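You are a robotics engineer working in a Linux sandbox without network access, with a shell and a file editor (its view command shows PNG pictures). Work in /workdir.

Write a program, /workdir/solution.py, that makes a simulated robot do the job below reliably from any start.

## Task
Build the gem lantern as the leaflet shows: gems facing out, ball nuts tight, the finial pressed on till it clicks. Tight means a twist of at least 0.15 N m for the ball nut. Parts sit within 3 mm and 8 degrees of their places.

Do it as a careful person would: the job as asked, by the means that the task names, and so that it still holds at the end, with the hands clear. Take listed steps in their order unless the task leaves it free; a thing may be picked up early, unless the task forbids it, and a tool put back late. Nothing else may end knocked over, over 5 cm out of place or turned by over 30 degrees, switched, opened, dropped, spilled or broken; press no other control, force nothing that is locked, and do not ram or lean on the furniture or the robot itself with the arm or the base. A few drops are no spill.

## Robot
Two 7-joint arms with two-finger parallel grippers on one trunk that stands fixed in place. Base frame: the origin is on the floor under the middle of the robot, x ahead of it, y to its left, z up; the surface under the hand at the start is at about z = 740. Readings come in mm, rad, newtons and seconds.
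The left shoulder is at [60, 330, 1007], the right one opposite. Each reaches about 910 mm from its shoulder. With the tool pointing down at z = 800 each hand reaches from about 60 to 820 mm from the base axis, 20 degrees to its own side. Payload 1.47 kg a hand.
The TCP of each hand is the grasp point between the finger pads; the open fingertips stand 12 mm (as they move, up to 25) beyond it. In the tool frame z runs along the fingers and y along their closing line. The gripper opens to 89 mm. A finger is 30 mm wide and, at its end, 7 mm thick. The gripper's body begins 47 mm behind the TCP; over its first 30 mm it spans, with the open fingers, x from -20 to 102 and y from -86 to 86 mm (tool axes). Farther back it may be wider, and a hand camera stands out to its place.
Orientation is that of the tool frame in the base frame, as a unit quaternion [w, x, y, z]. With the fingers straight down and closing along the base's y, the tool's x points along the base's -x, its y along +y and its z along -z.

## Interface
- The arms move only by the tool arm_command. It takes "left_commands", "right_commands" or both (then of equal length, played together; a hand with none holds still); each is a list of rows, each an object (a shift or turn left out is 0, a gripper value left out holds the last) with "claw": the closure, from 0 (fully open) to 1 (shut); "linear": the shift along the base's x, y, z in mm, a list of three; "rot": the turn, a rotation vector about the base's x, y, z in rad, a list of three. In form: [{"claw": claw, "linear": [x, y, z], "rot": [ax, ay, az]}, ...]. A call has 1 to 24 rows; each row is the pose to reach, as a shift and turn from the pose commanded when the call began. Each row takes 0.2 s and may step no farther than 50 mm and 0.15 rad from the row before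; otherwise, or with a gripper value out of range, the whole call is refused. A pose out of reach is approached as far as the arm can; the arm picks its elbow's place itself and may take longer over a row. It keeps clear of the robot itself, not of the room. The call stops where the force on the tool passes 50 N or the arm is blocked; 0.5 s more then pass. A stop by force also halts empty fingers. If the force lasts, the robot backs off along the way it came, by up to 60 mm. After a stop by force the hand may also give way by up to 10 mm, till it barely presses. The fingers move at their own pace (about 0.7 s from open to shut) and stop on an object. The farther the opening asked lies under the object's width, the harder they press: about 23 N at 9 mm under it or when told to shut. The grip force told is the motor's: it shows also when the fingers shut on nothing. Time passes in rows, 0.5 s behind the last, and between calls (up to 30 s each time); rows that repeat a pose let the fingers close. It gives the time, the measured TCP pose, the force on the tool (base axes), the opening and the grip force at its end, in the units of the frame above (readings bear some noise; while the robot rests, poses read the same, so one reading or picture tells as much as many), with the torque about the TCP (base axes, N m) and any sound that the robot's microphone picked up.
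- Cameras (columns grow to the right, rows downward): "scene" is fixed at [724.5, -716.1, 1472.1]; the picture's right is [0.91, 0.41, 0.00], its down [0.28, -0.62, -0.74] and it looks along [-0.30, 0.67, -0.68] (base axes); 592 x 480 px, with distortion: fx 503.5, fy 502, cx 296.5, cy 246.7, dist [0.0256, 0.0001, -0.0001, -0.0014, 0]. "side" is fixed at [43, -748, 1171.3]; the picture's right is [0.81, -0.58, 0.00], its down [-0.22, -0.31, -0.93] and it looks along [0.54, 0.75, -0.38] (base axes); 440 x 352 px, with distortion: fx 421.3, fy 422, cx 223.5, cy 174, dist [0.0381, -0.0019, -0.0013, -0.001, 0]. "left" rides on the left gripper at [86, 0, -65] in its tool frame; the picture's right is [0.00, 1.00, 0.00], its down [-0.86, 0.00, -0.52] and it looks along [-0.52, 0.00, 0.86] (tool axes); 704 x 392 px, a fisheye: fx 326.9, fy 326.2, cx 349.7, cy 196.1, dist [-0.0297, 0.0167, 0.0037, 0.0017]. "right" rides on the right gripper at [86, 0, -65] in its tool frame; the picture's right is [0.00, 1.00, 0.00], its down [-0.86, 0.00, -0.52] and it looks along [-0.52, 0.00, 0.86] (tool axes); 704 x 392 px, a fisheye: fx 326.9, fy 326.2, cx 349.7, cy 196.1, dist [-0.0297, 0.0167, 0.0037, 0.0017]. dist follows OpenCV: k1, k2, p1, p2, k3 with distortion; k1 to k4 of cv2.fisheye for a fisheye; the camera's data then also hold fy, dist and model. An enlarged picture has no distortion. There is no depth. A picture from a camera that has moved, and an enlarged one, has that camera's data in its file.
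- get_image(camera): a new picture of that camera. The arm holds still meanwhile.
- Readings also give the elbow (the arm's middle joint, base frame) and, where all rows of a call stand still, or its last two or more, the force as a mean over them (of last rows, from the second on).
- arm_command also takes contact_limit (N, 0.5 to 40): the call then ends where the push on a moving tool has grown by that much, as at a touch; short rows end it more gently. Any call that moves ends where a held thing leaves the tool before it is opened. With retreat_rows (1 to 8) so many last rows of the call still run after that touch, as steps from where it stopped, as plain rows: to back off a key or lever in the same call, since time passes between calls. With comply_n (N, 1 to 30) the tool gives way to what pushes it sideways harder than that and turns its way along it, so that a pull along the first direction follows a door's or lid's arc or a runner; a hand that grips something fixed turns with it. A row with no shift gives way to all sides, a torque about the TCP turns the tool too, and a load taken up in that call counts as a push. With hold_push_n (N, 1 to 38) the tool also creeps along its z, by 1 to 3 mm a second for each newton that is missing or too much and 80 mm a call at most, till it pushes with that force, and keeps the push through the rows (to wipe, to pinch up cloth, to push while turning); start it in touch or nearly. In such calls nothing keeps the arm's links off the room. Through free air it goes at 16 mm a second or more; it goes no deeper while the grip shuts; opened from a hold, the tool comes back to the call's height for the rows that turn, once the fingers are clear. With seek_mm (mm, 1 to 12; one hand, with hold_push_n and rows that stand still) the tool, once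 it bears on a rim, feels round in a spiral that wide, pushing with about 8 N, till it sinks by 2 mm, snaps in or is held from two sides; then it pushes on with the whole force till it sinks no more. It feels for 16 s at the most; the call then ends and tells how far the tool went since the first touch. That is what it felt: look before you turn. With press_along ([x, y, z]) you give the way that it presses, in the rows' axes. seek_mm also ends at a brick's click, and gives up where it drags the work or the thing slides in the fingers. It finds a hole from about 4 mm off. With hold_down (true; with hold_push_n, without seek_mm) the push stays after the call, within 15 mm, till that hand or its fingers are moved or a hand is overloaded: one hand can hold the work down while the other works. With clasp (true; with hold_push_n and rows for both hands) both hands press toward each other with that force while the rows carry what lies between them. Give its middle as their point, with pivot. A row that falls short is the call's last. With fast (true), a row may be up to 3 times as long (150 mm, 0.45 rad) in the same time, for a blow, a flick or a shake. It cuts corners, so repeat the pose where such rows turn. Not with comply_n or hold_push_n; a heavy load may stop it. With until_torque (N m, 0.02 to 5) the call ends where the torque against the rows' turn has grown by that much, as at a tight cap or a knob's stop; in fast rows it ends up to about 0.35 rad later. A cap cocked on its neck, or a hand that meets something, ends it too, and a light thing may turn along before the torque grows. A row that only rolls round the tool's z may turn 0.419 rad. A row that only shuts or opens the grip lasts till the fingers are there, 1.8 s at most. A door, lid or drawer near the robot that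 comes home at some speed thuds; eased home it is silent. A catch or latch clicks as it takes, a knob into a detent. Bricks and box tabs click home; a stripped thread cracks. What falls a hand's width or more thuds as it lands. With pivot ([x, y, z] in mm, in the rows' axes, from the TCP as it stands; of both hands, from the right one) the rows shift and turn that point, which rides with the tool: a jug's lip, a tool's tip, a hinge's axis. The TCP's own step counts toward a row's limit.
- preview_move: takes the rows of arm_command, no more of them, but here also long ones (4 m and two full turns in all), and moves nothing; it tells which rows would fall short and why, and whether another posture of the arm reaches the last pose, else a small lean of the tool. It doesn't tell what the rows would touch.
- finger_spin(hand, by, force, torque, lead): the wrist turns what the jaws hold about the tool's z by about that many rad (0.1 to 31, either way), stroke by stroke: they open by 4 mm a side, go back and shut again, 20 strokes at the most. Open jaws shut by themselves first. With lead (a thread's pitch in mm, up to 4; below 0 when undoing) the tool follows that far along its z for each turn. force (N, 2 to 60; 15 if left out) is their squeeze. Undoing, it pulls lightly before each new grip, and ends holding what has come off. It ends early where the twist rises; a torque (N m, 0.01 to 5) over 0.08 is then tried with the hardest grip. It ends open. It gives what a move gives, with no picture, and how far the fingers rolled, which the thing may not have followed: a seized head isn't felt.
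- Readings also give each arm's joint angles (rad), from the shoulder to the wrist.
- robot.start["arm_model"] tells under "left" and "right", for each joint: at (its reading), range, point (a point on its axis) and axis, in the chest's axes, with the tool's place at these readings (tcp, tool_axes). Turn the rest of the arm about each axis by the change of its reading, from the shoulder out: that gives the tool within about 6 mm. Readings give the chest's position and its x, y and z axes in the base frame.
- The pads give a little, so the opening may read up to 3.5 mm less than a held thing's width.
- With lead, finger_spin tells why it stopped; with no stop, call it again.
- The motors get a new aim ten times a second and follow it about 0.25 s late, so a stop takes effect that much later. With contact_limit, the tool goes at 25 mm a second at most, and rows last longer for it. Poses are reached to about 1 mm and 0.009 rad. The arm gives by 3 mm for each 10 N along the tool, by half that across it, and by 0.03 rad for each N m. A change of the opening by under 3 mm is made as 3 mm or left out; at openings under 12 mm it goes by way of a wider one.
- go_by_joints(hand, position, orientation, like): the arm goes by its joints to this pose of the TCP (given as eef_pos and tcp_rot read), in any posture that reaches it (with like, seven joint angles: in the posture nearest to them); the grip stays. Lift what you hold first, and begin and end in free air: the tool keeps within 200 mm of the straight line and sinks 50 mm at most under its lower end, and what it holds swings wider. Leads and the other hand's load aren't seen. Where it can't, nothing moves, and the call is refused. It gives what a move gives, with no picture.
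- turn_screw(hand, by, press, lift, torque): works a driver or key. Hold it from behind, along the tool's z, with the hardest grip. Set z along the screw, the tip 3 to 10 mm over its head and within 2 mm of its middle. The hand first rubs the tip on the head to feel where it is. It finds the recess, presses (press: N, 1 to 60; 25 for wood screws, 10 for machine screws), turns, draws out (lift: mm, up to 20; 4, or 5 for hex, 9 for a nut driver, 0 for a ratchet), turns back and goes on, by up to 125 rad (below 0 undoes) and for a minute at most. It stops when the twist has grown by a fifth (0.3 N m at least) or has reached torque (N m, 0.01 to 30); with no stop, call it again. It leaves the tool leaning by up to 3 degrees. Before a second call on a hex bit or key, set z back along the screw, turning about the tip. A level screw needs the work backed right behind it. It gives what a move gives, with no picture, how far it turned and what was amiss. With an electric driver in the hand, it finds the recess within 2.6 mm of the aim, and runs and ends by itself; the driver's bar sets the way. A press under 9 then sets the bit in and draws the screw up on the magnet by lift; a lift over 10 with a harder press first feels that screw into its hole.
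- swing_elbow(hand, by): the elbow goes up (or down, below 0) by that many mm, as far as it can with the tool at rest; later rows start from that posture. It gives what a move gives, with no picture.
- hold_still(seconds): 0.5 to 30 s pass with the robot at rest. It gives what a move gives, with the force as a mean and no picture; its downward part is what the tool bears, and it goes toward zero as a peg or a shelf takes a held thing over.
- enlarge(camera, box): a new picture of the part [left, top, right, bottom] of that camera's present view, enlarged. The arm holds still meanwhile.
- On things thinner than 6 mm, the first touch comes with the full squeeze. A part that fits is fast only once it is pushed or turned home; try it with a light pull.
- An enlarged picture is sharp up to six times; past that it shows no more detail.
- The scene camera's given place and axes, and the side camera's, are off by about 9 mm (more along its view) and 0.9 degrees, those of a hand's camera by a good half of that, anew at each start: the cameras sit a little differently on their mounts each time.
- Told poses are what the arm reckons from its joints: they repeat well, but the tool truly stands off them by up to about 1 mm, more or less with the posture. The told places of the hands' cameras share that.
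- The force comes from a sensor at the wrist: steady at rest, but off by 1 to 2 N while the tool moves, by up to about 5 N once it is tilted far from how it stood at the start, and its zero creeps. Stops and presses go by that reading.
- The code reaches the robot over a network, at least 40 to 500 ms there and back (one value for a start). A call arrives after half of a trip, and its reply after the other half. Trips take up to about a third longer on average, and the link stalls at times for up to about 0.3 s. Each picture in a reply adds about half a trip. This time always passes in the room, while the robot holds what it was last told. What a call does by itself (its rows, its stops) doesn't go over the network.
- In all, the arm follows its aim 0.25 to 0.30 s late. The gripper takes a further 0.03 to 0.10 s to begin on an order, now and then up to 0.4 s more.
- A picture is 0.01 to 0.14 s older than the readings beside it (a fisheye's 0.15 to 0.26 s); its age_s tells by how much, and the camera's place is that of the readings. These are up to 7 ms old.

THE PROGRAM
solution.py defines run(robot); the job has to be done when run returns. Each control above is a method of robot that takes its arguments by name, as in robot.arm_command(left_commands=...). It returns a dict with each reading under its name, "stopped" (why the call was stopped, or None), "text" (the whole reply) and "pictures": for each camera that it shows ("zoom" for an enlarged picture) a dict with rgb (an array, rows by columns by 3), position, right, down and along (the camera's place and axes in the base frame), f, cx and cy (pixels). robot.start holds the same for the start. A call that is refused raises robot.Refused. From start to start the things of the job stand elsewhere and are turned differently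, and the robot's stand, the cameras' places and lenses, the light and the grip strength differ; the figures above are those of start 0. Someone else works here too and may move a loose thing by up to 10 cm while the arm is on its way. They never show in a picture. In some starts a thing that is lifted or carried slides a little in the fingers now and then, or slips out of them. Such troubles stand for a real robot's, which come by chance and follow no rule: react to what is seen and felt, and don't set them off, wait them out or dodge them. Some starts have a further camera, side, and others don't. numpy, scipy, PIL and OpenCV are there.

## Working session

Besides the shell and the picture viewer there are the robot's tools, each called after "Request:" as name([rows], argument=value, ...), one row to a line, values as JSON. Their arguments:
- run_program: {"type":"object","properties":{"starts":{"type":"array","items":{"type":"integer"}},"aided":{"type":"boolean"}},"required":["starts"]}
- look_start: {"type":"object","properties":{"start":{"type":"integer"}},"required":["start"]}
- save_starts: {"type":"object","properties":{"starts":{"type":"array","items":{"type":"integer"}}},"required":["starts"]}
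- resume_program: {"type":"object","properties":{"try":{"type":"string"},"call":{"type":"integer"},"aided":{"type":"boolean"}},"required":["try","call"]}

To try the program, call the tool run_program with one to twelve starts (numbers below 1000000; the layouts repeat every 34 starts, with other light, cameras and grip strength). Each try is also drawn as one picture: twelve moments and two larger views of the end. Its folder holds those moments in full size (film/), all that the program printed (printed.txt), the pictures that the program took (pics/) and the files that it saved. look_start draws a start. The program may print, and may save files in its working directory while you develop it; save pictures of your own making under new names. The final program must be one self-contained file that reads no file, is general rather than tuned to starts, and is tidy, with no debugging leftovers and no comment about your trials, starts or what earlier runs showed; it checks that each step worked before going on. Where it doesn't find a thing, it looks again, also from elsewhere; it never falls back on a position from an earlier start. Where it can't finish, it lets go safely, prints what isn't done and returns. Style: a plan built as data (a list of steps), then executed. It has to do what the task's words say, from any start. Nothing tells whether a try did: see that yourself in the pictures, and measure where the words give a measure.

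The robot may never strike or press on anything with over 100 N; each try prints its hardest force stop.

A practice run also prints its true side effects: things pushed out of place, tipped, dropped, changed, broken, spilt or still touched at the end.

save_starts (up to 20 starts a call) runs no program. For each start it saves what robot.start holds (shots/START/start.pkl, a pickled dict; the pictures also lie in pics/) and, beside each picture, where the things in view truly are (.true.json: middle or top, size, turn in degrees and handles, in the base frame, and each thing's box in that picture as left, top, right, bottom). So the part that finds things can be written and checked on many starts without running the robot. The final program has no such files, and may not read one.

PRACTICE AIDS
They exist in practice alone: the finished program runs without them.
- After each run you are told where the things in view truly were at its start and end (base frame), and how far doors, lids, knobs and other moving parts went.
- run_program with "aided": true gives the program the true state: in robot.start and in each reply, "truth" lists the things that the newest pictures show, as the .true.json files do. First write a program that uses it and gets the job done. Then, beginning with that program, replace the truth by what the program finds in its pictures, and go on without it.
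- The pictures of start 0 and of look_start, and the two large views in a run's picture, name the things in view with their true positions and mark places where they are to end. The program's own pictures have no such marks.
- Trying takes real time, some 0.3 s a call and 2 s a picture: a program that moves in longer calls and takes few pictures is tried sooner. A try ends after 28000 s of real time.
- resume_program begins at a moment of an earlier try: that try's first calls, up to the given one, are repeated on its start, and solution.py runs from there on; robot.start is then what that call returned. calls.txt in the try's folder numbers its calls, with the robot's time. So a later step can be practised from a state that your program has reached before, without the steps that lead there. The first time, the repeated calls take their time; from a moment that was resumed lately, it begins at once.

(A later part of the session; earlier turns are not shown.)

```bash
cd /workdir; mkdir -p tmp; python3 - <<'E'
import json,pickle,cv2,numpy as np,os
for k in range(3):
    ims=[]
    for s in range(k*12,min(34,k*12+12)):
        im=cv2.imread(f'shots/{s}/pics/000_scene.png')
        im=cv2.resize(im,(592,480))
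        cv2.putText(im,str(s),(10,30),0,1,(0,255,255),2)
        ims.append(im)
    while len(ims)<12: ims.append(np.zeros_like(ims[0]))
    cv2.imwrite(f'tmp/m{k}.png',np.vstack([np.hstack(ims[i*3:i*3+3]) for i in range(4)]))
for s in range(34):
    st=pickle.load(open(f'shots/{s}/start.pkl','rb'))
    th={}
    for c in st['pictures']:
        d=json.load(open(f'shots/{s}/pics/000_{c}.true.json'))
        for t in d['things']: th[(t['name'],tuple(t['centre']))]=t
    print('==',s,list(st['pictures']),st['left_eef_pos'],st['right_eef_pos'],st['chest position'],[p['rgb'].shape for p in st['pictures'].values()], list(d.keys()))
    if s<6:
      for k in sorted(th): print('   ',k,th[k]['size'],th[k]['yaw'],th[k]['tilt'],th[k]['foot_top_z'])
E
```

```text
== 0 ['scene', 'right', 'left', 'side'] [492.6, 205.7, 985.7] [436.2, -155.2, 1071.8] [-0.0, 0.1, 1006.9] [(480, 592, 3), (392, 704, 3), (392, 704, 3), (352, 440, 3)] ['time_s', 'things']
    ('ball nut', (586.0, -374.0, 752.0)) [23.0, 23.0, 25.0] -92.0 0 [740.0, 765.0]
    ('ball nut', (586.0, -316.0, 752.0)) [23.0, 23.0, 25.0] -24.0 0 [740.0, 765.0]
    ('ball nut', (844.0, -129.0, 752.0)) [23.0, 23.0, 25.0] 117.0 0 [740.0, 765.0]
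    ('gem pane', (446.0, 285.0, 793.0)) [77.0, 6.0, 95.0] -88.0 2 [746.0, 841.0]
    ('gem pane', (494.0, 287.0, 793.0)) [77.0, 6.0, 95.0] -88.0 2 [746.0, 841.0]
    ('gem pane', (542.0, 288.0, 793.0)) [77.0, 6.0, 95.0] -88.0 2 [746.0, 841.0]
    ('gem pane', (590.0, 290.0, 793.0)) [77.0, 6.0, 95.0] -88.0 2 [746.0, 841.0]
    ('grooved post', (472.0, 397.0, 802.0)) [18.0, 18.0, 100.0] -72.0 0 [752.0, 852.0]
    ('grooved post', (521.0, 414.0, 802.0)) [18.0, 18.0, 100.0] -72.0 0 [752.0, 852.0]
    ('grooved post', (570.0, 430.0, 802.0)) [18.0, 18.0, 100.0] -72.0 0 [752.0, 852.0]
    ('grooved post', (619.0, 446.0, 802.0)) [18.0, 18.0, 100.0] -72.0 0 [752.0, 852.0]
    ('lantern base', (682.0, 92.0, 804.0)) [122.0, 122.0, 128.0] -114.0 0 [740.0, 868.0]
    ('lantern dome', (435.0, -337.0, 762.0)) [56.0, 53.0, 44.0] -138.0 0 [740.0, 784.0]
    ('lantern top', (484.0, -8.0, 749.0)) [114.0, 114.0, 19.0] -155.0 0 [740.0, 759.0]
    ('votive candle', (779.0, -281.0, 779.0)) [36.0, 36.0, 77.0] 120.0 0 [740.0, 817.0]
    ('votive holder', (676.0, -75.0, 756.0)) [44.0, 44.0, 32.0] 73.0 0 [740.0, 772.0]
== 1 ['scene', 'right', 'left', 'side'] [287.2, 659.6, 1067.3] [459.3, -58.2, 985.1] [-0.2, -0.0, 1006.8] [(480, 592, 3), (392, 704, 3), (392, 704, 3), (352, 440, 3)] ['time_s', 'things']
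    ('ball nut', (507.0, -128.0, 752.0)) [23.0, 23.0, 25.0] 19.0 0 [740.0, 765.0]
    ('ball nut', (630.0, -268.0, 752.0)) [23.0, 23.0, 25.0] 41.0 0 [740.0, 765.0]
    ('ball nut', (792.0, -137.0, 752.0)) [23.0, 23.0, 25.0] 97.0 0 [740.0, 765.0]
    ('gem pane', (559.0, 309.0, 793.0)) [77.0, 6.0, 95.0] -90.0 2 [746.0, 841.0]
    ('gem pane', (607.0, 309.0, 793.0)) [77.0, 6.0, 95.0] -90.0 2 [746.0, 841.0]
    ('gem pane', (655.0, 309.0, 793.0)) [77.0, 6.0, 95.0] -90.0 2 [746.0, 841.0]
    ('gem pane', (703.0, 309.0, 793.0)) [77.0, 6.0, 95.0] -90.0 2 [746.0, 841.0]
    ('grooved post', (554.0, 433.0, 802.0)) [18.0, 18.0, 100.0] -65.0 0 [752.0, 852.0]
    ('grooved post', (601.0, 455.0, 802.0)) [18.0, 18.0, 100.0] -65.0 0 [752.0, 852.0]
    ('grooved post', (648.0, 477.0, 802.0)) [18.0, 18.0, 100.0] -65.0 0 [752.0, 852.0]
    ('grooved post', (695.0, 499.0, 802.0)) [18.0, 18.0, 100.0] -65.0 0 [752.0, 852.0]
    ('lantern base', (625.0, 169.0, 804.0)) [122.0, 122.0, 128.0] -176.0 0 [740.0, 868.0]
    ('lantern dome', (429.0, -126.0, 762.0)) [56.0, 53.0, 44.0] -103.0 0 [740.0, 784.0]
    ('lantern top', (444.0, 85.0, 749.0)) [114.0, 114.0, 19.0] -105.0 0 [740.0, 759.0]
    ('votive candle', (673.0, 56.0, 779.0)) [36.0, 36.0, 77.0] 56.0 0 [740.0, 817.0]
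    ('votive holder', (588.0, -3.0, 756.0)) [44.0, 44.0, 32.0] 104.0 0 [740.0, 772.0]
== 2 ['scene', 'right', 'left', 'side'] [430.3, 170.1, 1045.3] [378.8, -98.2, 1074.1] [0.2, 0.0, 1006.9] [(480, 592, 3), (392, 704, 3), (392, 704, 3), (352, 440, 3)] ['time_s', 'things']
    ('ball nut', (444.0, -164.0, 752.0)) [23.0, 23.0, 25.0] 8.0 0 [740.0, 765.0]
    ('ball nut', (521.0, -271.0, 752.0)) [23.0, 23.0, 25.0] -18.0 0 [740.0, 765.0]
    ('ball nut', (550.0, 44.0, 752.0)) [23.0, 23.0, 25.0] 35.0 0 [740.0, 765.0]
    ('gem pane', (561.0, 239.0, 793.0)) [77.0, 6.0, 95.0] -102.0 2 [746.0, 841.0]
    ('gem pane', (608.0, 229.0, 793.0)) [77.0, 6.0, 95.0] -102.0 2 [746.0, 841.0]
    ('gem pane', (655.0, 219.0, 793.0)) [77.0, 6.0, 95.0] -102.0 2 [746.0, 841.0]
    ('gem pane', (702.0, 209.0, 793.0)) [77.0, 6.0, 95.0] -102.0 2 [746.0, 841.0]
    ('grooved post', (543.0, 373.0, 802.0)) [18.0, 18.0, 100.0] -83.0 0 [752.0, 852.0]
    ('grooved post', (595.0, 379.0, 802.0)) [18.0, 18.0, 100.0] -83.0 0 [752.0, 852.0]
    ('grooved post', (646.0, 385.0, 802.0)) [18.0, 18.0, 100.0] -83.0 0 [752.0, 852.0]
    ('grooved post', (698.0, 392.0, 802.0)) [18.0, 18.0, 100.0] -83.0 0 [752.0, 852.0]
    ('lantern base', (677.0, 54.0, 804.0)) [122.0, 122.0, 128.0] 118.0 0 [740.0, 868.0]
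    ('lantern dome', (666.0, -213.0, 762.0)) [56.0, 53.0, 44.0] -5.0 0 [740.0, 784.0]
    ('lantern top', (438.0, -61.0, 749.0)) [114.0, 114.0, 19.0] -7.0 0 [740.0, 759.0]
    ('votive candle', (660.0, -142.0, 779.0)) [36.0, 36.0, 77.0] 73.0 0 [740.0, 817.0]
    ('votive holder', (590.0, -254.0, 756.0)) [44.0, 44.0, 32.0] 146.0 0 [740.0, 772.0]
== 3 ['scene', 'right', 'left', 'side'] [464.8, 216.8, 1024.5] [444.8, -127.6, 1057.1] [-0.0, 0.1, 1007.0] [(480, 592, 3), (392, 704, 3), (392, 704, 3), (352, 440, 3)] ['time_s', 'things']
    ('ball nut', (397.0, -309.0, 752.0)) [23.0, 23.0, 25.0] 28.0 0 [740.0, 765.0]
    ('ball nut', (484.0, -201.0, 752.0)) [23.0, 23.0, 25.0] 40.0 0 [740.0, 765.0]
    ('ball nut', (642.0, -171.0, 752.0)) [23.0, 23.0, 25.0] -82.0 0 [740.0, 765.0]
    ('gem pane', (557.0, 246.0, 793.0)) [77.0, 6.0, 95.0] -92.0 2 [746.0, 841.0]
    ('gem pane', (605.0, 245.0, 793.0)) [77.0, 6.0, 95.0] -92.0 2 [746.0, 841.0]
    ('gem pane', (653.0, 243.0, 793.0)) [77.0, 6.0, 95.0] -92.0 2 [746.0, 841.0]
    ('gem pane', (701.0, 242.0, 793.0)) [77.0, 6.0, 95.0] -92.0 2 [746.0, 841.0]
    ('grooved post', (437.0, 366.0, 802.0)) [18.0, 18.0, 100.0] -80.0 0 [752.0, 852.0]
    ('grooved post', (488.0, 375.0, 802.0)) [18.0, 18.0, 100.0] -80.0 0 [752.0, 852.0]
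    ('grooved post', (539.0, 384.0, 802.0)) [18.0, 18.0, 100.0] -80.0 0 [752.0, 852.0]
    ('grooved post', (591.0, 393.0, 802.0)) [18.0, 18.0, 100.0] -80.0 0 [752.0, 852.0]
    ('lantern base', (623.0, 103.0, 804.0)) [122.0, 122.0, 128.0] 175.0 0 [740.0, 868.0]
    ('lantern dome', (770.0, -182.0, 762.0)) [56.0, 53.0, 44.0] 11.0 0 [740.0, 784.0]
    ('lantern top', (517.0, -81.0, 749.0)) [114.0, 114.0, 19.0] 27.0 0 [740.0, 759.0]
    ('votive candle', (501.0, 57.0, 779.0)) [36.0, 36.0, 77.0] -45.0 0 [740.0, 817.0]
    ('votive holder', (390.0, -127.0, 756.0)) [44.0, 44.0, 32.0] 144.0 0 [740.0, 772.0]
== 4 ['scene', 'right', 'left', 'side'] [410.4, 211.9, 1068.5] [442.3, -136.1, 991.8] [0.1, 0.1, 1007.0] [(480, 592, 3), (392, 704, 3), (392, 704, 3), (352, 440, 3)] ['time_s', 'things']
    ('ball nut', (544.0, -253.0, 752.0)) [23.0, 23.0, 25.0] 31.0 0 [740.0, 765.0]
    ('ball nut', (679.0, -207.0, 752.0)) [23.0, 23.0, 25.0] 158.0 0 [740.0, 765.0]
    ('ball nut', (689.0, -149.0, 752.0)) [23.0, 23.0, 25.0] 21.0 0 [740.0, 765.0]
    ('gem pane', (459.0, 282.0, 793.0)) [77.0, 6.0, 95.0] -92.0 2 [746.0, 841.0]
    ('gem pane', (507.0, 281.0, 793.0)) [77.0, 6.0, 95.0] -92.0 2 [746.0, 841.0]
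    ('gem pane', (554.0, 279.0, 793.0)) [77.0, 6.0, 95.0] -92.0 2 [746.0, 841.0]
    ('gem pane', (602.0, 277.0, 793.0)) [77.0, 6.0, 95.0] -92.0 2 [746.0, 841.0]
    ('grooved post', (570.0, 389.0, 802.0)) [18.0, 18.0, 100.0] -60.0 0 [752.0, 852.0]
    ('grooved post', (614.0, 415.0, 802.0)) [18.0, 18.0, 100.0] -60.0 0 [752.0, 852.0]
    ('grooved post', (659.0, 441.0, 802.0)) [18.0, 18.0, 100.0] -60.0 0 [752.0, 852.0]
    ('grooved post', (704.0, 467.0, 802.0)) [18.0, 18.0, 100.0] -60.0 0 [752.0, 852.0]
    ('lantern base', (641.0, 72.0, 804.0)) [122.0, 122.0, 128.0] 99.0 0 [740.0, 868.0]
    ('lantern dome', (649.0, -287.0, 762.0)) [56.0, 53.0, 44.0] 144.0 0 [740.0, 784.0]
    ('lantern top', (493.0, -87.0, 749.0)) [114.0, 114.0, 19.0] 16.0 0 [740.0, 759.0]
    ('votive candle', (434.0, -196.0, 779.0)) [36.0, 36.0, 77.0] 21.0 0 [740.0, 817.0]
    ('votive holder', (750.0, -33.0, 756.0)) [44.0, 44.0, 32.0] 7.0 0 [740.0, 772.0]
== 5 ['scene', 'right', 'left', 'side'] [421.8, 191.6, 1031.9] [437.9, -149.3, 994.8] [-0.1, 0.1, 1006.9] [(480, 592, 3), (392, 704, 3), (392, 704, 3), (352, 440, 3)] ['time_s', 'things']
    ('ball nut', (392.0, -188.0, 752.0)) [23.0, 23.0, 25.0] -160.0 0 [740.0, 765.0]
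    ('ball nut', (456.0, -245.0, 752.0)) [23.0, 23.0, 25.0] -122.0 0 [740.0, 765.0]
    ('ball nut', (587.0, -86.0, 752.0)) [23.0, 23.0, 25.0] -152.0 0 [740.0, 765.0]
    ('gem pane', (427.0, 267.0, 793.0)) [77.0, 6.0, 95.0] -88.0 2 [746.0, 841.0]
    ('gem pane', (475.0, 268.0, 793.0)) [77.0, 6.0, 95.0] -88.0 2 [746.0, 841.0]
    ('gem pane', (523.0, 270.0, 793.0)) [77.0, 6.0, 95.0] -88.0 2 [746.0, 841.0]
    ('gem pane', (571.0, 271.0, 793.0)) [77.0, 6.0, 95.0] -88.0 2 [746.0, 841.0]
    ('grooved post', (507.0, 442.0, 802.0)) [18.0, 18.0, 100.0] -109.0 0 [752.0, 852.0]
    ('grooved post', (556.0, 425.0, 802.0)) [18.0, 18.0, 100.0] -109.0 0 [752.0, 852.0]
    ('grooved post', (605.0, 407.0, 802.0)) [18.0, 18.0, 100.0] -109.0 0 [752.0, 852.0]
    ('grooved post', (654.0, 390.0, 802.0)) [18.0, 18.0, 100.0] -109.0 0 [752.0, 852.0]
    ('lantern base', (422.0, 86.0, 804.0)) [122.0, 122.0, 128.0] -179.0 0 [740.0, 868.0]
    ('lantern dome', (378.0, -349.0, 762.0)) [56.0, 53.0, 44.0] 43.0 0 [740.0, 784.0]
    ('lantern top', (434.0, -53.0, 749.0)) [114.0, 114.0, 19.0] 178.0 0 [740.0, 759.0]
    ('votive candle', (583.0, -217.0, 779.0)) [36.0, 36.0, 77.0] 83.0 0 [740.0, 817.0]
    ('votive holder', (621.0, 10.0, 756.0)) [44.0, 44.0, 32.0] -164.0 0 [740.0, 772.0]
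== 6 ['scene', 'right', 'left', 'side'] [332.3, 623.5, 1034.9] [438.9, -147.2, 1046.0] [0.1, -0.0, 1007.0] [(480, 592, 3), (392, 704, 3), (392, 704, 3), (352, 440, 3)] ['time_s', 'things']
== 7 ['scene', 'right', 'left', 'side'] [558.3, 307.7, 1000.2] [366.0, -139.5, 1087.1] [0.1, 0.1, 1007.0] [(480, 592, 3), (392, 704, 3), (392, 704, 3), (352, 440, 3)] ['time_s', 'things']
== 8 ['scene', 'right', 'left', 'side'] [460.4, 306.5, 1049.1] [459.0, -62.9, 1010.8] [0.2, 0.1, 1007.0] [(480, 592, 3), (392, 704, 3), (392, 704, 3), (352, 440, 3)] ['time_s', 'things']
== 9 ['scene', 'right', 'left', 'side'] [459.6, 189.9, 1034.9] [445.4, -126.0, 1009.2] [0.2, -0.0, 1007.0] [(480, 592, 3), (392, 704, 3), (392, 704, 3), (352, 440, 3)] ['time_s', 'things']
== 10 ['scene', 'right', 'left', 'side'] [465.5, 229.2, 1003.1] [412.4, -209.5, 1086.8] [0.0, 0.1, 1006.9] [(480, 592, 3), (392, 704, 3), (392, 704, 3), (352, 440, 3)] ['time_s', 'things']
== 11 ['scene', 'right', 'left', 'side'] [425.4, 181.1, 1059.4] [441.5, -139.5, 996.9] [-0.0, -0.1, 1006.9] [(480, 592, 3), (392, 704, 3), (392, 704, 3), (352, 440, 3)] ['time_s', 'things']
== 12 ['scene', 'right', 'left', 'side'] [403.0, 227.8, 1092.9] [380.4, -92.9, 1087.9] [0.0, 0.1, 1007.1] [(480, 592, 3), (392, 704, 3), (392, 704, 3), (352, 440, 3)] ['time_s', 'things']
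== 13 ['scene', 'right', 'left', 'side'] [439.4, 145.8, 1014.8] [441.3, -139.1, 991.6] [0.0, 0.0, 1007.1] [(480, 592, 3), (392, 704, 3), (392, 704, 3), (352, 440, 3)] ['time_s', 'things']
== 14 ['scene', 'right', 'left', 'side'] [459.0, 238.9, 1046.7] [604.0, -226.1, 989.1] [-0.0, 0.1, 1006.9] [(480, 592, 3), (392, 704, 3), (392, 704, 3), (352, 440, 3)] ['time_s', 'things']
== 15 ['scene', 'right', 'left', 'side'] [318.6, 636.1, 1093.1] [373.5, -118.1, 1080.9] [0.1, -0.0, 1007.0] [(480, 592, 3), (392, 704, 3), (392, 704, 3), (352, 440, 3)] ['time_s', 'things']
== 16 ['scene', 'right', 'left', 'side'] [428.5, 288.5, 1048.6] [443.8, -131.4, 1009.6] [0.2, -0.0, 1006.9] [(480, 592, 3), (392, 704, 3), (392, 704, 3), (352, 440, 3)] ['time_s', 'things']
== 17 ['scene', 'right', 'left', 'side'] [383.7, 320.1, 1069.9] [462.7, -18.8, 1062.0] [-0.1, -0.1, 1007.1] [(480, 592, 3), (392, 704, 3), (392, 704, 3), (352, 440, 3)] ['time_s', 'things']
== 18 ['scene', 'right', 'left', 'side'] [405.8, 223.4, 1064.5] [438.8, -147.6, 1031.6] [0.0, -0.1, 1007.1] [(480, 592, 3), (392, 704, 3), (392, 704, 3), (352, 440, 3)] ['time_s', 'things']
== 19 ['scene', 'right', 'left', 'side'] [473.3, 246.9, 1012.0] [383.3, -79.9, 1089.7] [-0.1, -0.0, 1007.0] [(480, 592, 3), (392, 704, 3), (392, 704, 3), (352, 440, 3)] ['time_s', 'things']
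== 20 ['scene', 'right', 'left', 'side'] [391.6, 246.1, 1044.8] [430.1, -170.5, 1013.3] [-0.1, -0.1, 1007.0] [(480, 592, 3), (392, 704, 3), (392, 704, 3), (352, 440, 3)] ['time_s', 'things']
== 21 ['scene', 'right', 'left', 'side'] [284.7, 661.4, 1030.4] [387.5, -53.2, 1076.6] [-0.0, 0.0, 1006.9] [(480, 592, 3), (392, 704, 3), (392, 704, 3), (352, 440, 3)] ['time_s', 'things']
== 22 ['scene', 'right', 'left', 'side'] [447.0, 118.3, 987.8] [400.2, -232.1, 1093.1] [0.1, -0.3, 1007.2] [(480, 592, 3), (392, 704, 3), (392, 704, 3), (352, 440, 3)] ['time_s', 'things']
== 23 ['scene', 'right', 'left', 'side'] [441.9, 134.8, 1029.0] [420.6, -191.7, 1055.4] [0.1, 0.1, 1007.0] [(480, 592, 3), (392, 704, 3), (392, 704, 3), (352, 440, 3)] ['time_s', 'things']
== 24 ['scene', 'right', 'left', 'side'] [431.2, 167.8, 1022.8] [363.7, -145.2, 1090.0] [-0.0, -0.1, 1007.1] [(480, 592, 3), (392, 704, 3), (392, 704, 3), (352, 440, 3)] ['time_s', 'things']
== 25 ['scene', 'right', 'left', 'side'] [326.3, 628.4, 1052.2] [445.3, -125.2, 1000.6] [-0.2, -0.1, 1007.0] [(480, 592, 3), (392, 704, 3), (392, 704, 3), (352, 440, 3)] ['time_s', 'things']
== 26 ['scene', 'right', 'left', 'side'] [423.2, 186.2, 1011.4] [449.4, -223.2, 999.8] [0.0, 0.0, 1007.2] [(480, 592, 3), (392, 704, 3), (392, 704, 3), (352, 440, 3)] ['time_s', 'things']
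== 27 ['scene', 'right', 'left', 'side'] [404.1, 284.6, 1038.8] [434.2, -159.7, 1043.9] [-0.0, 0.1, 1007.1] [(480, 592, 3), (392, 704, 3), (392, 704, 3), (352, 440, 3)] ['time_s', 'things']
== 28 ['scene', 'right', 'left', 'side'] [469.2, 300.5, 1012.0] [587.0, -223.4, 988.2] [-0.1, 0.1, 1006.9] [(480, 592, 3), (392, 704, 3), (392, 704, 3), (352, 440, 3)] ['time_s', 'things']
== 29 ['scene', 'right', 'left', 'side'] [449.4, 417.8, 1020.5] [391.1, -24.8, 1088.0] [-0.1, -0.1, 1006.9] [(480, 592, 3), (392, 704, 3), (392, 704, 3), (352, 440, 3)] ['time_s', 'things']
== 30 ['scene', 'right', 'left', 'side'] [426.4, 328.5, 1005.2] [385.4, -71.5, 1087.6] [0.0, -0.0, 1007.2] [(480, 592, 3), (392, 704, 3), (392, 704, 3), (352, 440, 3)] ['time_s', 'things']
== 31 ['scene', 'right', 'left', 'side'] [349.4, 607.2, 1018.5] [417.3, -200.3, 1062.9] [-0.0, -0.0, 1007.0] [(480, 592, 3), (392, 704, 3), (392, 704, 3), (352, 440, 3)] ['time_s', 'things']
== 32 ['scene', 'right', 'left', 'side'] [431.4, 167.5, 1031.4] [356.5, -160.8, 1091.6] [0.1, 0.1, 1007.0] [(480, 592, 3), (392, 704, 3), (392, 704, 3), (352, 440, 3)] ['time_s', 'things']
== 33 ['scene', 'right', 'left', 'side'] [411.2, 212.3, 1092.6] [444.7, -130.3, 1049.1] [-0.0, 0.1, 1007.2] [(480, 592, 3), (392, 704, 3), (392, 704, 3), (352, 440, 3)] ['time_s', 'things']
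```

View /workdir/tmp/m0.png

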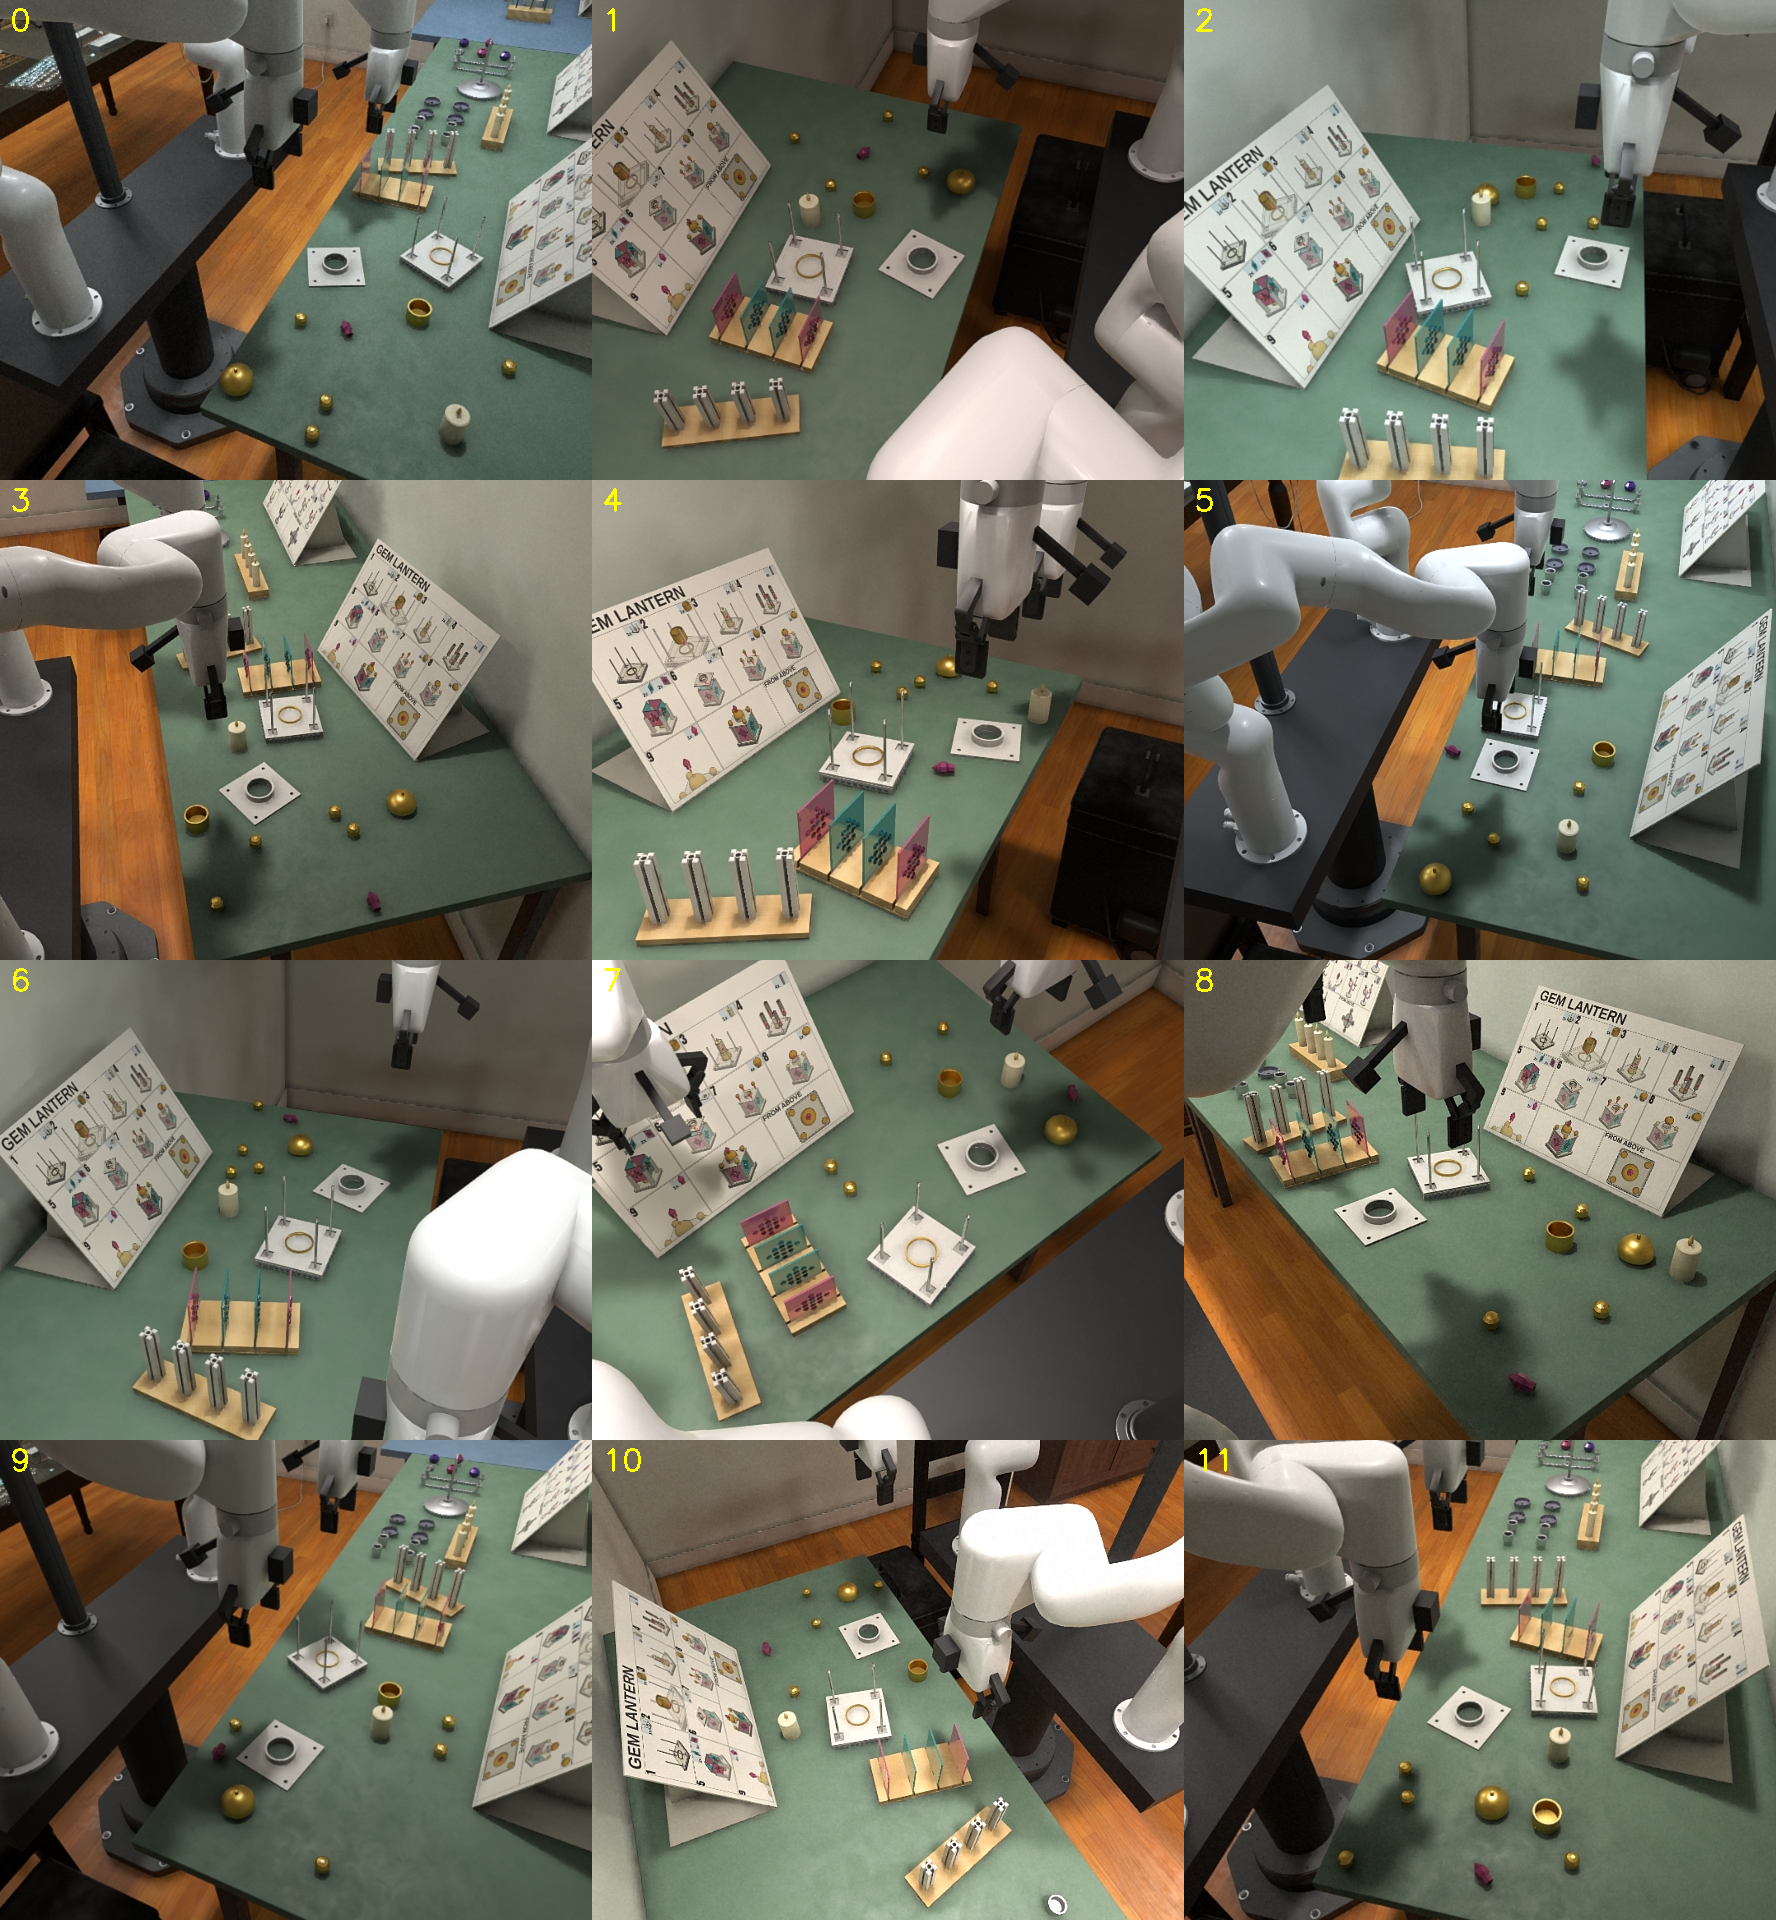

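```bash
cd /workdir; cat > solution.py <<'E'
import numpy as np
def run(robot):
    r=robot.enlarge(camera="scene", box=[295,15,565,265])
    print(r["text"]); print({k:(v if k!='rgb' else v.shape) for k,v in r["pictures"]["zoom"].items()})
    for b in ([330,30,440,120],[410,50,520,140],[460,70,570,160],[310,85,420,175],[390,100,500,190],[440,110,550,200],[295,130,405,220],[410,170,520,260]):
        r=robot.enlarge(camera="scene", box=b)
    r=robot.get_image(camera="left")
    print(r.keys(), r["text"])
    r=robot.arm_command(left_commands=[{"linear":[0,0,10]}])
    print(r.keys(), r["text"], r["pictures"].keys())
    print([m for m in dir(robot) if not m.startswith('_')])
E
```

```text
(no output)
```

Request:
run_program(starts=[8])

```text
start 8: the program ran to its end; ended at 6 s after 11 calls; force stops 0; side effects: none; picture: runs/003_start8/film.png
truly, at the start (base frame, mm): lantern base middle [626.0, 157.0, 804.0], turned 71.0 degrees; grooved post middle [397.0, 465.0, 802.0], turned -85.0 degrees; gem pane middle [392.0, 338.0, 793.0], turned -97.0 degrees; grooved post middle [449.0, 469.0, 802.0], turned -85.0 degrees; gem pane middle [440.0, 332.0, 793.0], turned -97.0 degrees; grooved post middle [500.0, 474.0, 802.0], turned -85.0 degrees; gem pane middle [535.0, 321.0, 793.0], turned -97.0 degrees; grooved post middle [552.0, 478.0, 802.0], turned -85.0 degrees; gem pane middle [488.0, 327.0, 793.0], turned -97.0 degrees; votive holder middle [655.0, -106.0, 756.0], turned -143.0 degrees; votive candle middle [755.0, -269.0, 779.0], turned -6.0 degrees; lantern top middle [466.0, 127.0, 749.0], turned -2.0 degrees; lantern dome middle [730.0, -199.0, 762.0], turned -8.0 degrees; ball nut middle [736.0, -77.0, 752.0],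 turned -3.0 degrees; ball nut middle [594.0, -253.0, 752.0], turned -27.0 degrees; ball nut middle [460.0, -177.0, 752.0], turned 154.0 degrees
truly, at the end (base frame, mm): lantern base middle [626.0, 157.0, 804.0], turned 71.0 degrees; grooved post middle [397.0, 465.0, 802.0], turned -85.0 degrees; gem pane middle [392.0, 338.0, 793.0], turned -97.0 degrees; grooved post middle [449.0, 469.0, 802.0], turned -85.0 degrees; gem pane middle [440.0, 332.0, 793.0], turned -97.0 degrees; grooved post middle [500.0, 474.0, 802.0], turned -85.0 degrees; gem pane middle [535.0, 321.0, 793.0], turned -97.0 degrees; grooved post middle [552.0, 478.0, 802.0], turned -85.0 degrees; gem pane middle [488.0, 327.0, 793.0], turned -97.0 degrees; votive holder middle [655.0, -106.0, 756.0], turned -143.0 degrees; votive candle middle [755.0, -269.0, 779.0], turned -6.0 degrees; lantern top middle [466.0, 127.0, 749.0], turned -2.0 degrees; lantern dome middle [730.0, -199.0, 762.0], turned -8.0 degrees; ball nut middle [736.0, -77.0, 752.0], turned -3.0 degrees; ball nut middle [594.0, -253.0, 752.0], turned -27.0 degrees; ball nut middle [460.0, -177.0, 752.0], turned 154.0 degrees
1.93 times; it has an f, cx and cy of its own
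{'position': array([ 109.3, -604.2, 1360.6]), 'right': array([ 0.7881, -0.6155,  0.    ]), 'down': array([-0.3745, -0.4796, -0.7936]), 'along': array([ 0.4884,  0.6254, -0.6085]), 'f': 1171.1, 'cx': 38.8, 'cy': 447.1, 'age_s': 0.066, 'rgb': (483, 592, 3)}
dict_keys(['stopped', 'text', 'taken', 'pictures']) taken
dict_keys(['stopped', 'text', 't', 'left_eef_pos', 'left_tcp_rot', 'left_ft_force', 'left_torque', 'left_gripper_width', 'left_grasp_force', 'left_joint angles', 'left_elbow', 'right_eef_pos', 'right_tcp_rot', 'right_ft_force', 'right_torque', 'right_gripper_width', 'right_grasp_force', 'right_joint angles', 'right_elbow', "left joints allow a turn about the tool's z of", 'chest position', 'chest axes', 'pictures']) t: 5.9
left_eef_pos: [460.0, 306.7, 1059.1]
left_tcp_rot: [0.0, 0.0, 1.0, 0.0]
left_ft_force: [0.1, 0.2, -0.2]
left_torque: [-0.04, 0.02, 0.0]
left_gripper_width: 88.9
left_grasp_force: 0.1
left_joint angles: [1.194, -0.492, -0.906, 2.035, -0.384, 1.436, -2.737]
left_elbow: [58.1, 448.0, 1280.0]
right_eef_pos: [459.0, -62.9, 1010.7]
right_tcp_rot: [0.0, 0.0, 1.0, 0.0]
right_ft_force: [-0.1, -0.2, 0.0]
right_torque: [0.02, -0.02, 0.0]
right_gripper_width: 88.9
right_grasp_force: 0.0
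right_joint angles: [0.524, 0.01, 0.068, 1.902, 0.0, 1.229, -2.55]
right_elbow: [106.1, -298.9, 1299.0]
left joints allow a turn about the tool's z of: [1.047, -6.109]
chest position: [0.2, 0.1, 1007.0]
chest axes: [[1.0, 0.0, 0.0], [0.0, 1.0, 0.0], [0.0, 0.0, 1.0]] dict_keys([])
['Refused', 'start']
```

```bash
cd /workdir; ls runs/003_start8 runs/003_start8/pics; cat runs/003_start8/calls.txt; python3 - <<'E'
import cv2,glob,numpy as np
fs=sorted(glob.glob('runs/003_start8/pics/*zoom*.png'))
ims=[cv2.resize(cv2.imread(f),(592,484)) for f in fs]
cv2.imwrite('tmp/a.png',np.vstack([np.hstack(ims[i*3:i*3+3]) for i in range(3)]))
E
```

```text
runs/003_start8:
calls.txt
film
film.png
pics
printed.txt
solution.py

runs/003_start8/pics:
000_left.json
000_left.png
000_right.json
000_right.png
000_scene.json
000_scene.png
000_side.json
000_side.png
001_zoom.json
001_zoom.png
002_zoom.json
002_zoom.png
003_zoom.json
003_zoom.png
004_zoom.json
004_zoom.png
005_zoom.json
005_zoom.png
006_zoom.json
006_zoom.png
007_zoom.json
007_zoom.png
008_zoom.json
008_zoom.png
009_zoom.json
009_zoom.png
010_left.json
010_left.png
1 0.2 s enlarge
2 0.7 s enlarge
3 1.2 s enlarge
4 1.7 s enlarge
5 2.2 s enlarge
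6 2.7 s enlarge
7 3.2 s enlarge
8 3.7 s enlarge
9 4.2 s enlarge
10 4.7 s get_image
11 5.9 s arm_command
```

View /workdir/tmp/a.png

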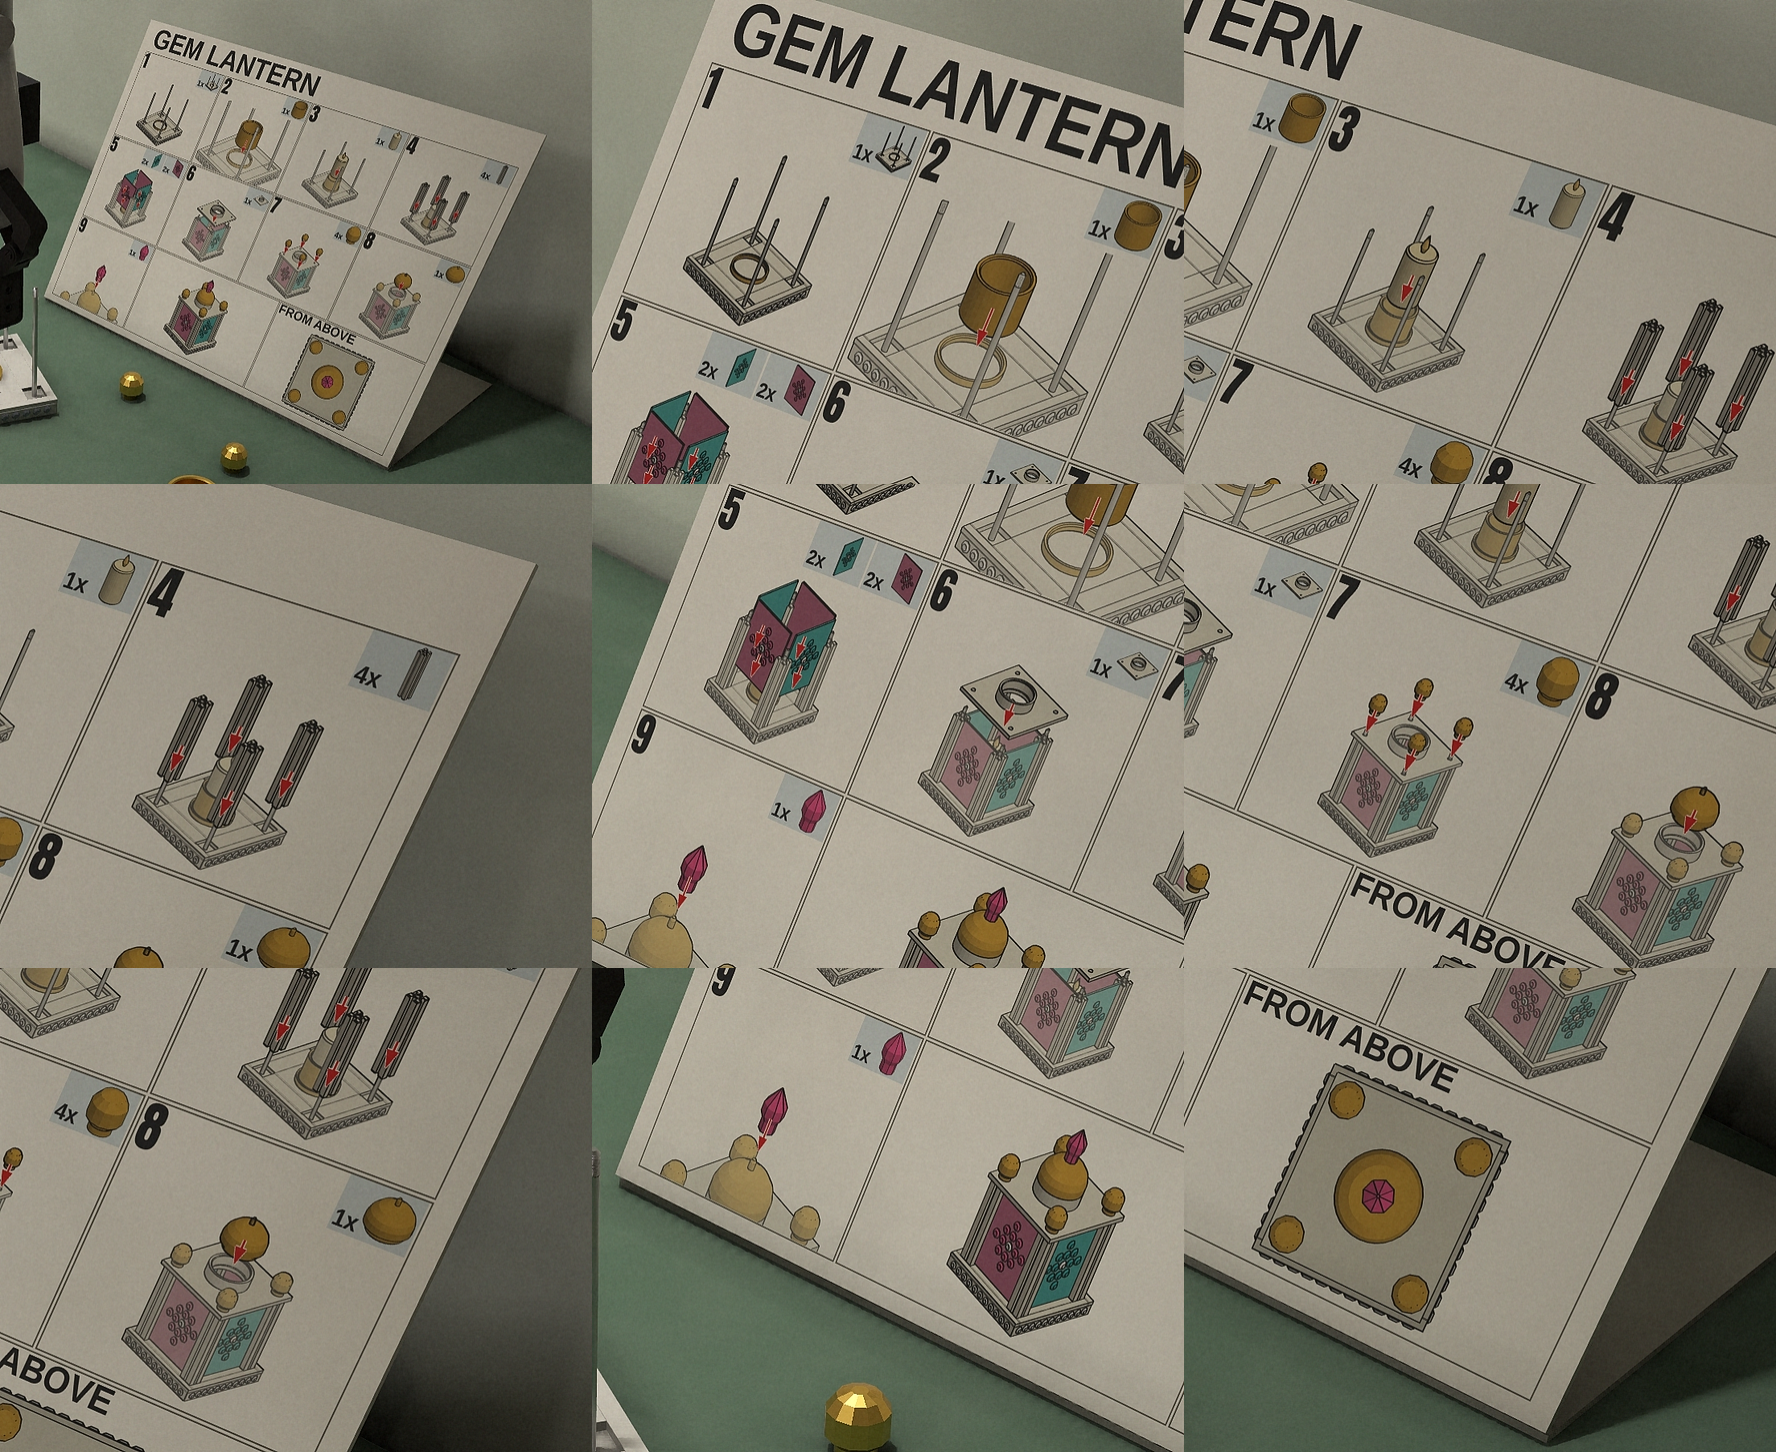

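```bash
cd /workdir; mkdir -p src; cat > src/devlib.py <<'E'
import numpy as np, cv2, time, pickle, os
from scipy.spatial.transform import Rotation as Rot

def qR(q): return Rot.from_quat([q[1],q[2],q[3],q[0]]).as_matrix()
DOWN=np.array([[-1.,0,0],[0,1,0],[0,0,-1]])
def Rz(a): return Rot.from_rotvec([0,0,np.radians(a)]).as_matrix()
def Ry(a): return Rot.from_rotvec([0,np.radians(a),0]).as_matrix()
def down(yaw=0,pitch=0): return Rz(yaw)@Ry(pitch)@DOWN
class Dev:
    def __init__(s,robot):
        s.r=robot; s.st=dict(robot.start); s.n=0
    def upd(s,r):
        s.st.update({k:v for k,v in r.items() if k!='pictures'}); return r
    def pose(s,h): return np.array(s.st[h+'_eef_pos']),qR(s.st[h+'_tcp_rot'])
    def move(s,h,p=None,R=None,claw=None,step=40,**kw):
        for _ in range(6):
            p0,R0=s.pose(h)
            d=np.zeros(3) if p is None else np.array(p,float)-p0
            w=np.zeros(3) if R is None else Rot.from_matrix(R@R0.T).as_rotvec()
            n=int(max(1,np.ceil(np.linalg.norm(d)/step),np.ceil(np.linalg.norm(w)/0.14)))
            rows=[{"linear":(d*(i+1)/n).tolist(),"rot":(w*(i+1)/n).tolist()} for i in range(min(n,24))]
            if claw is not None:
                for r in rows: r["claw"]=claw
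            r=s.upd(s.r.arm_command(**{h+"_commands":rows},**kw))
            if r["stopped"]: print("STOP",r["stopped"])
            if n<=24 or r["stopped"]: break
        return r
    def grip(s,h,c):
        return s.upd(s.r.arm_command(**{h+"_commands":[{"claw":c}]}))
    def pic(s,c): return s.r.get_image(camera=c)["pictures"][c]
    def zoom(s,c,box): return s.r.enlarge(camera=c,box=[float(b) for b in box])["pictures"]["zoom"]
    def campose(s,h):
        p,R=s.pose(h)
        a=np.array([-0.517,0,0.856]); rt=np.array([0,1.,0]); dn=np.cross(a,rt)
        return p+R@np.array([86,0,-65.]), R@np.array([rt,dn,a]).T
    def pix(s,h,X):
        c,Rc=s.campose(h); v=Rc.T@(np.array(X)-c)
        th=np.arctan2(np.hypot(v[0],v[1]),v[2]); k=[-0.0297,0.0167,0.0037,0.0017]
        td=th*(1+k[0]*th**2+k[1]*th**4+k[2]*th**6+k[3]*th**8)
        return np.array([349.7,196.1])+326.9*td*v[:2]/max(np.hypot(v[0],v[1]),1e-9)
    def zoomat(s,h,X,half):
        u=s.pix(h,X); c,_=s.campose(h); r=327*half/np.linalg.norm(np.array(X)-c)
        return s.zoom(h,[max(0,u[0]-r),max(0,u[1]-r),min(704,u[0]+r),min(392,u[1]+r)])
    def lookat(s,h,X,dist,yaw=0,pitch=0):
        R=down(yaw,pitch); a=R@np.array([-0.517,0,0.856])
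        return s.move(h,np.array(X)-a*dist-R@np.array([86,0,-65.]),R)
E
cat > src/e1.py <<'E'
def run(robot):
    t0=time.time()
    print(os.getcwd(), os.listdir('.'))
    d=Dev(robot)
    d.move('right',[450,-250,1050])
    d.move('left',[560,157,920],down(0))
    print(d.st['text'])
    d.pic('left')
    z=d.zoomat('left',[626,157,760],90); print({k:(v if k!='rgb' else v.shape) for k,v in z.items()})
    d.move('left',[700,157,900],down(0))
    d.pic('left')
    z=d.zoomat('left',[626,157,760],90); print({k:(v if k!='rgb' else v.shape) for k,v in z.items()})
    for k in range(4):
        a=np.radians(71+45+90*k); 
        if k in(0,2):
            d.zoomat('left',[626+62*np.cos(a),157+62*np.sin(a),758],25)
            d.zoomat('left',[626+62*np.cos(a),157+62*np.sin(a),860],20)
    d.move('left',[500,474,900],down(0))
    d.pic('left')
    d.zoomat('left',[449,469,852],20)
    d.zoomat('left',[500,474,802],60)
    d.move('left',[420,330,880],down(0))
    d.pic('left')
    d.zoomat('left',[488,327,793],70)
    d.zoomat('left',[392,338,841],45)
    d.move('left',[466,127,900],down(0))
    d.move('left',[466,127,810],down(0))
    d.pic('left')
    d.zoomat('left',[466,127,750],80)
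    d.move('left',[400,300,1000],down(0))
    print(time.time()-t0,d.st['t'])
    for X,hh in (([655,-106,756],35),([755,-269,779],50),([730,-199,762],40),([594,-253,752],20),([460,-177,752],20)):
        d.move('right',[X[0]-60,X[1],850],down(0))
        d.zoomat('right',X,hh)
    d.move('right',[400,-300,850],down(0))
    d.pic('right')
    print(time.time()-t0,d.st['t'])
E
cat src/devlib.py src/e1.py > solution.py
```

```text
(no output)
```

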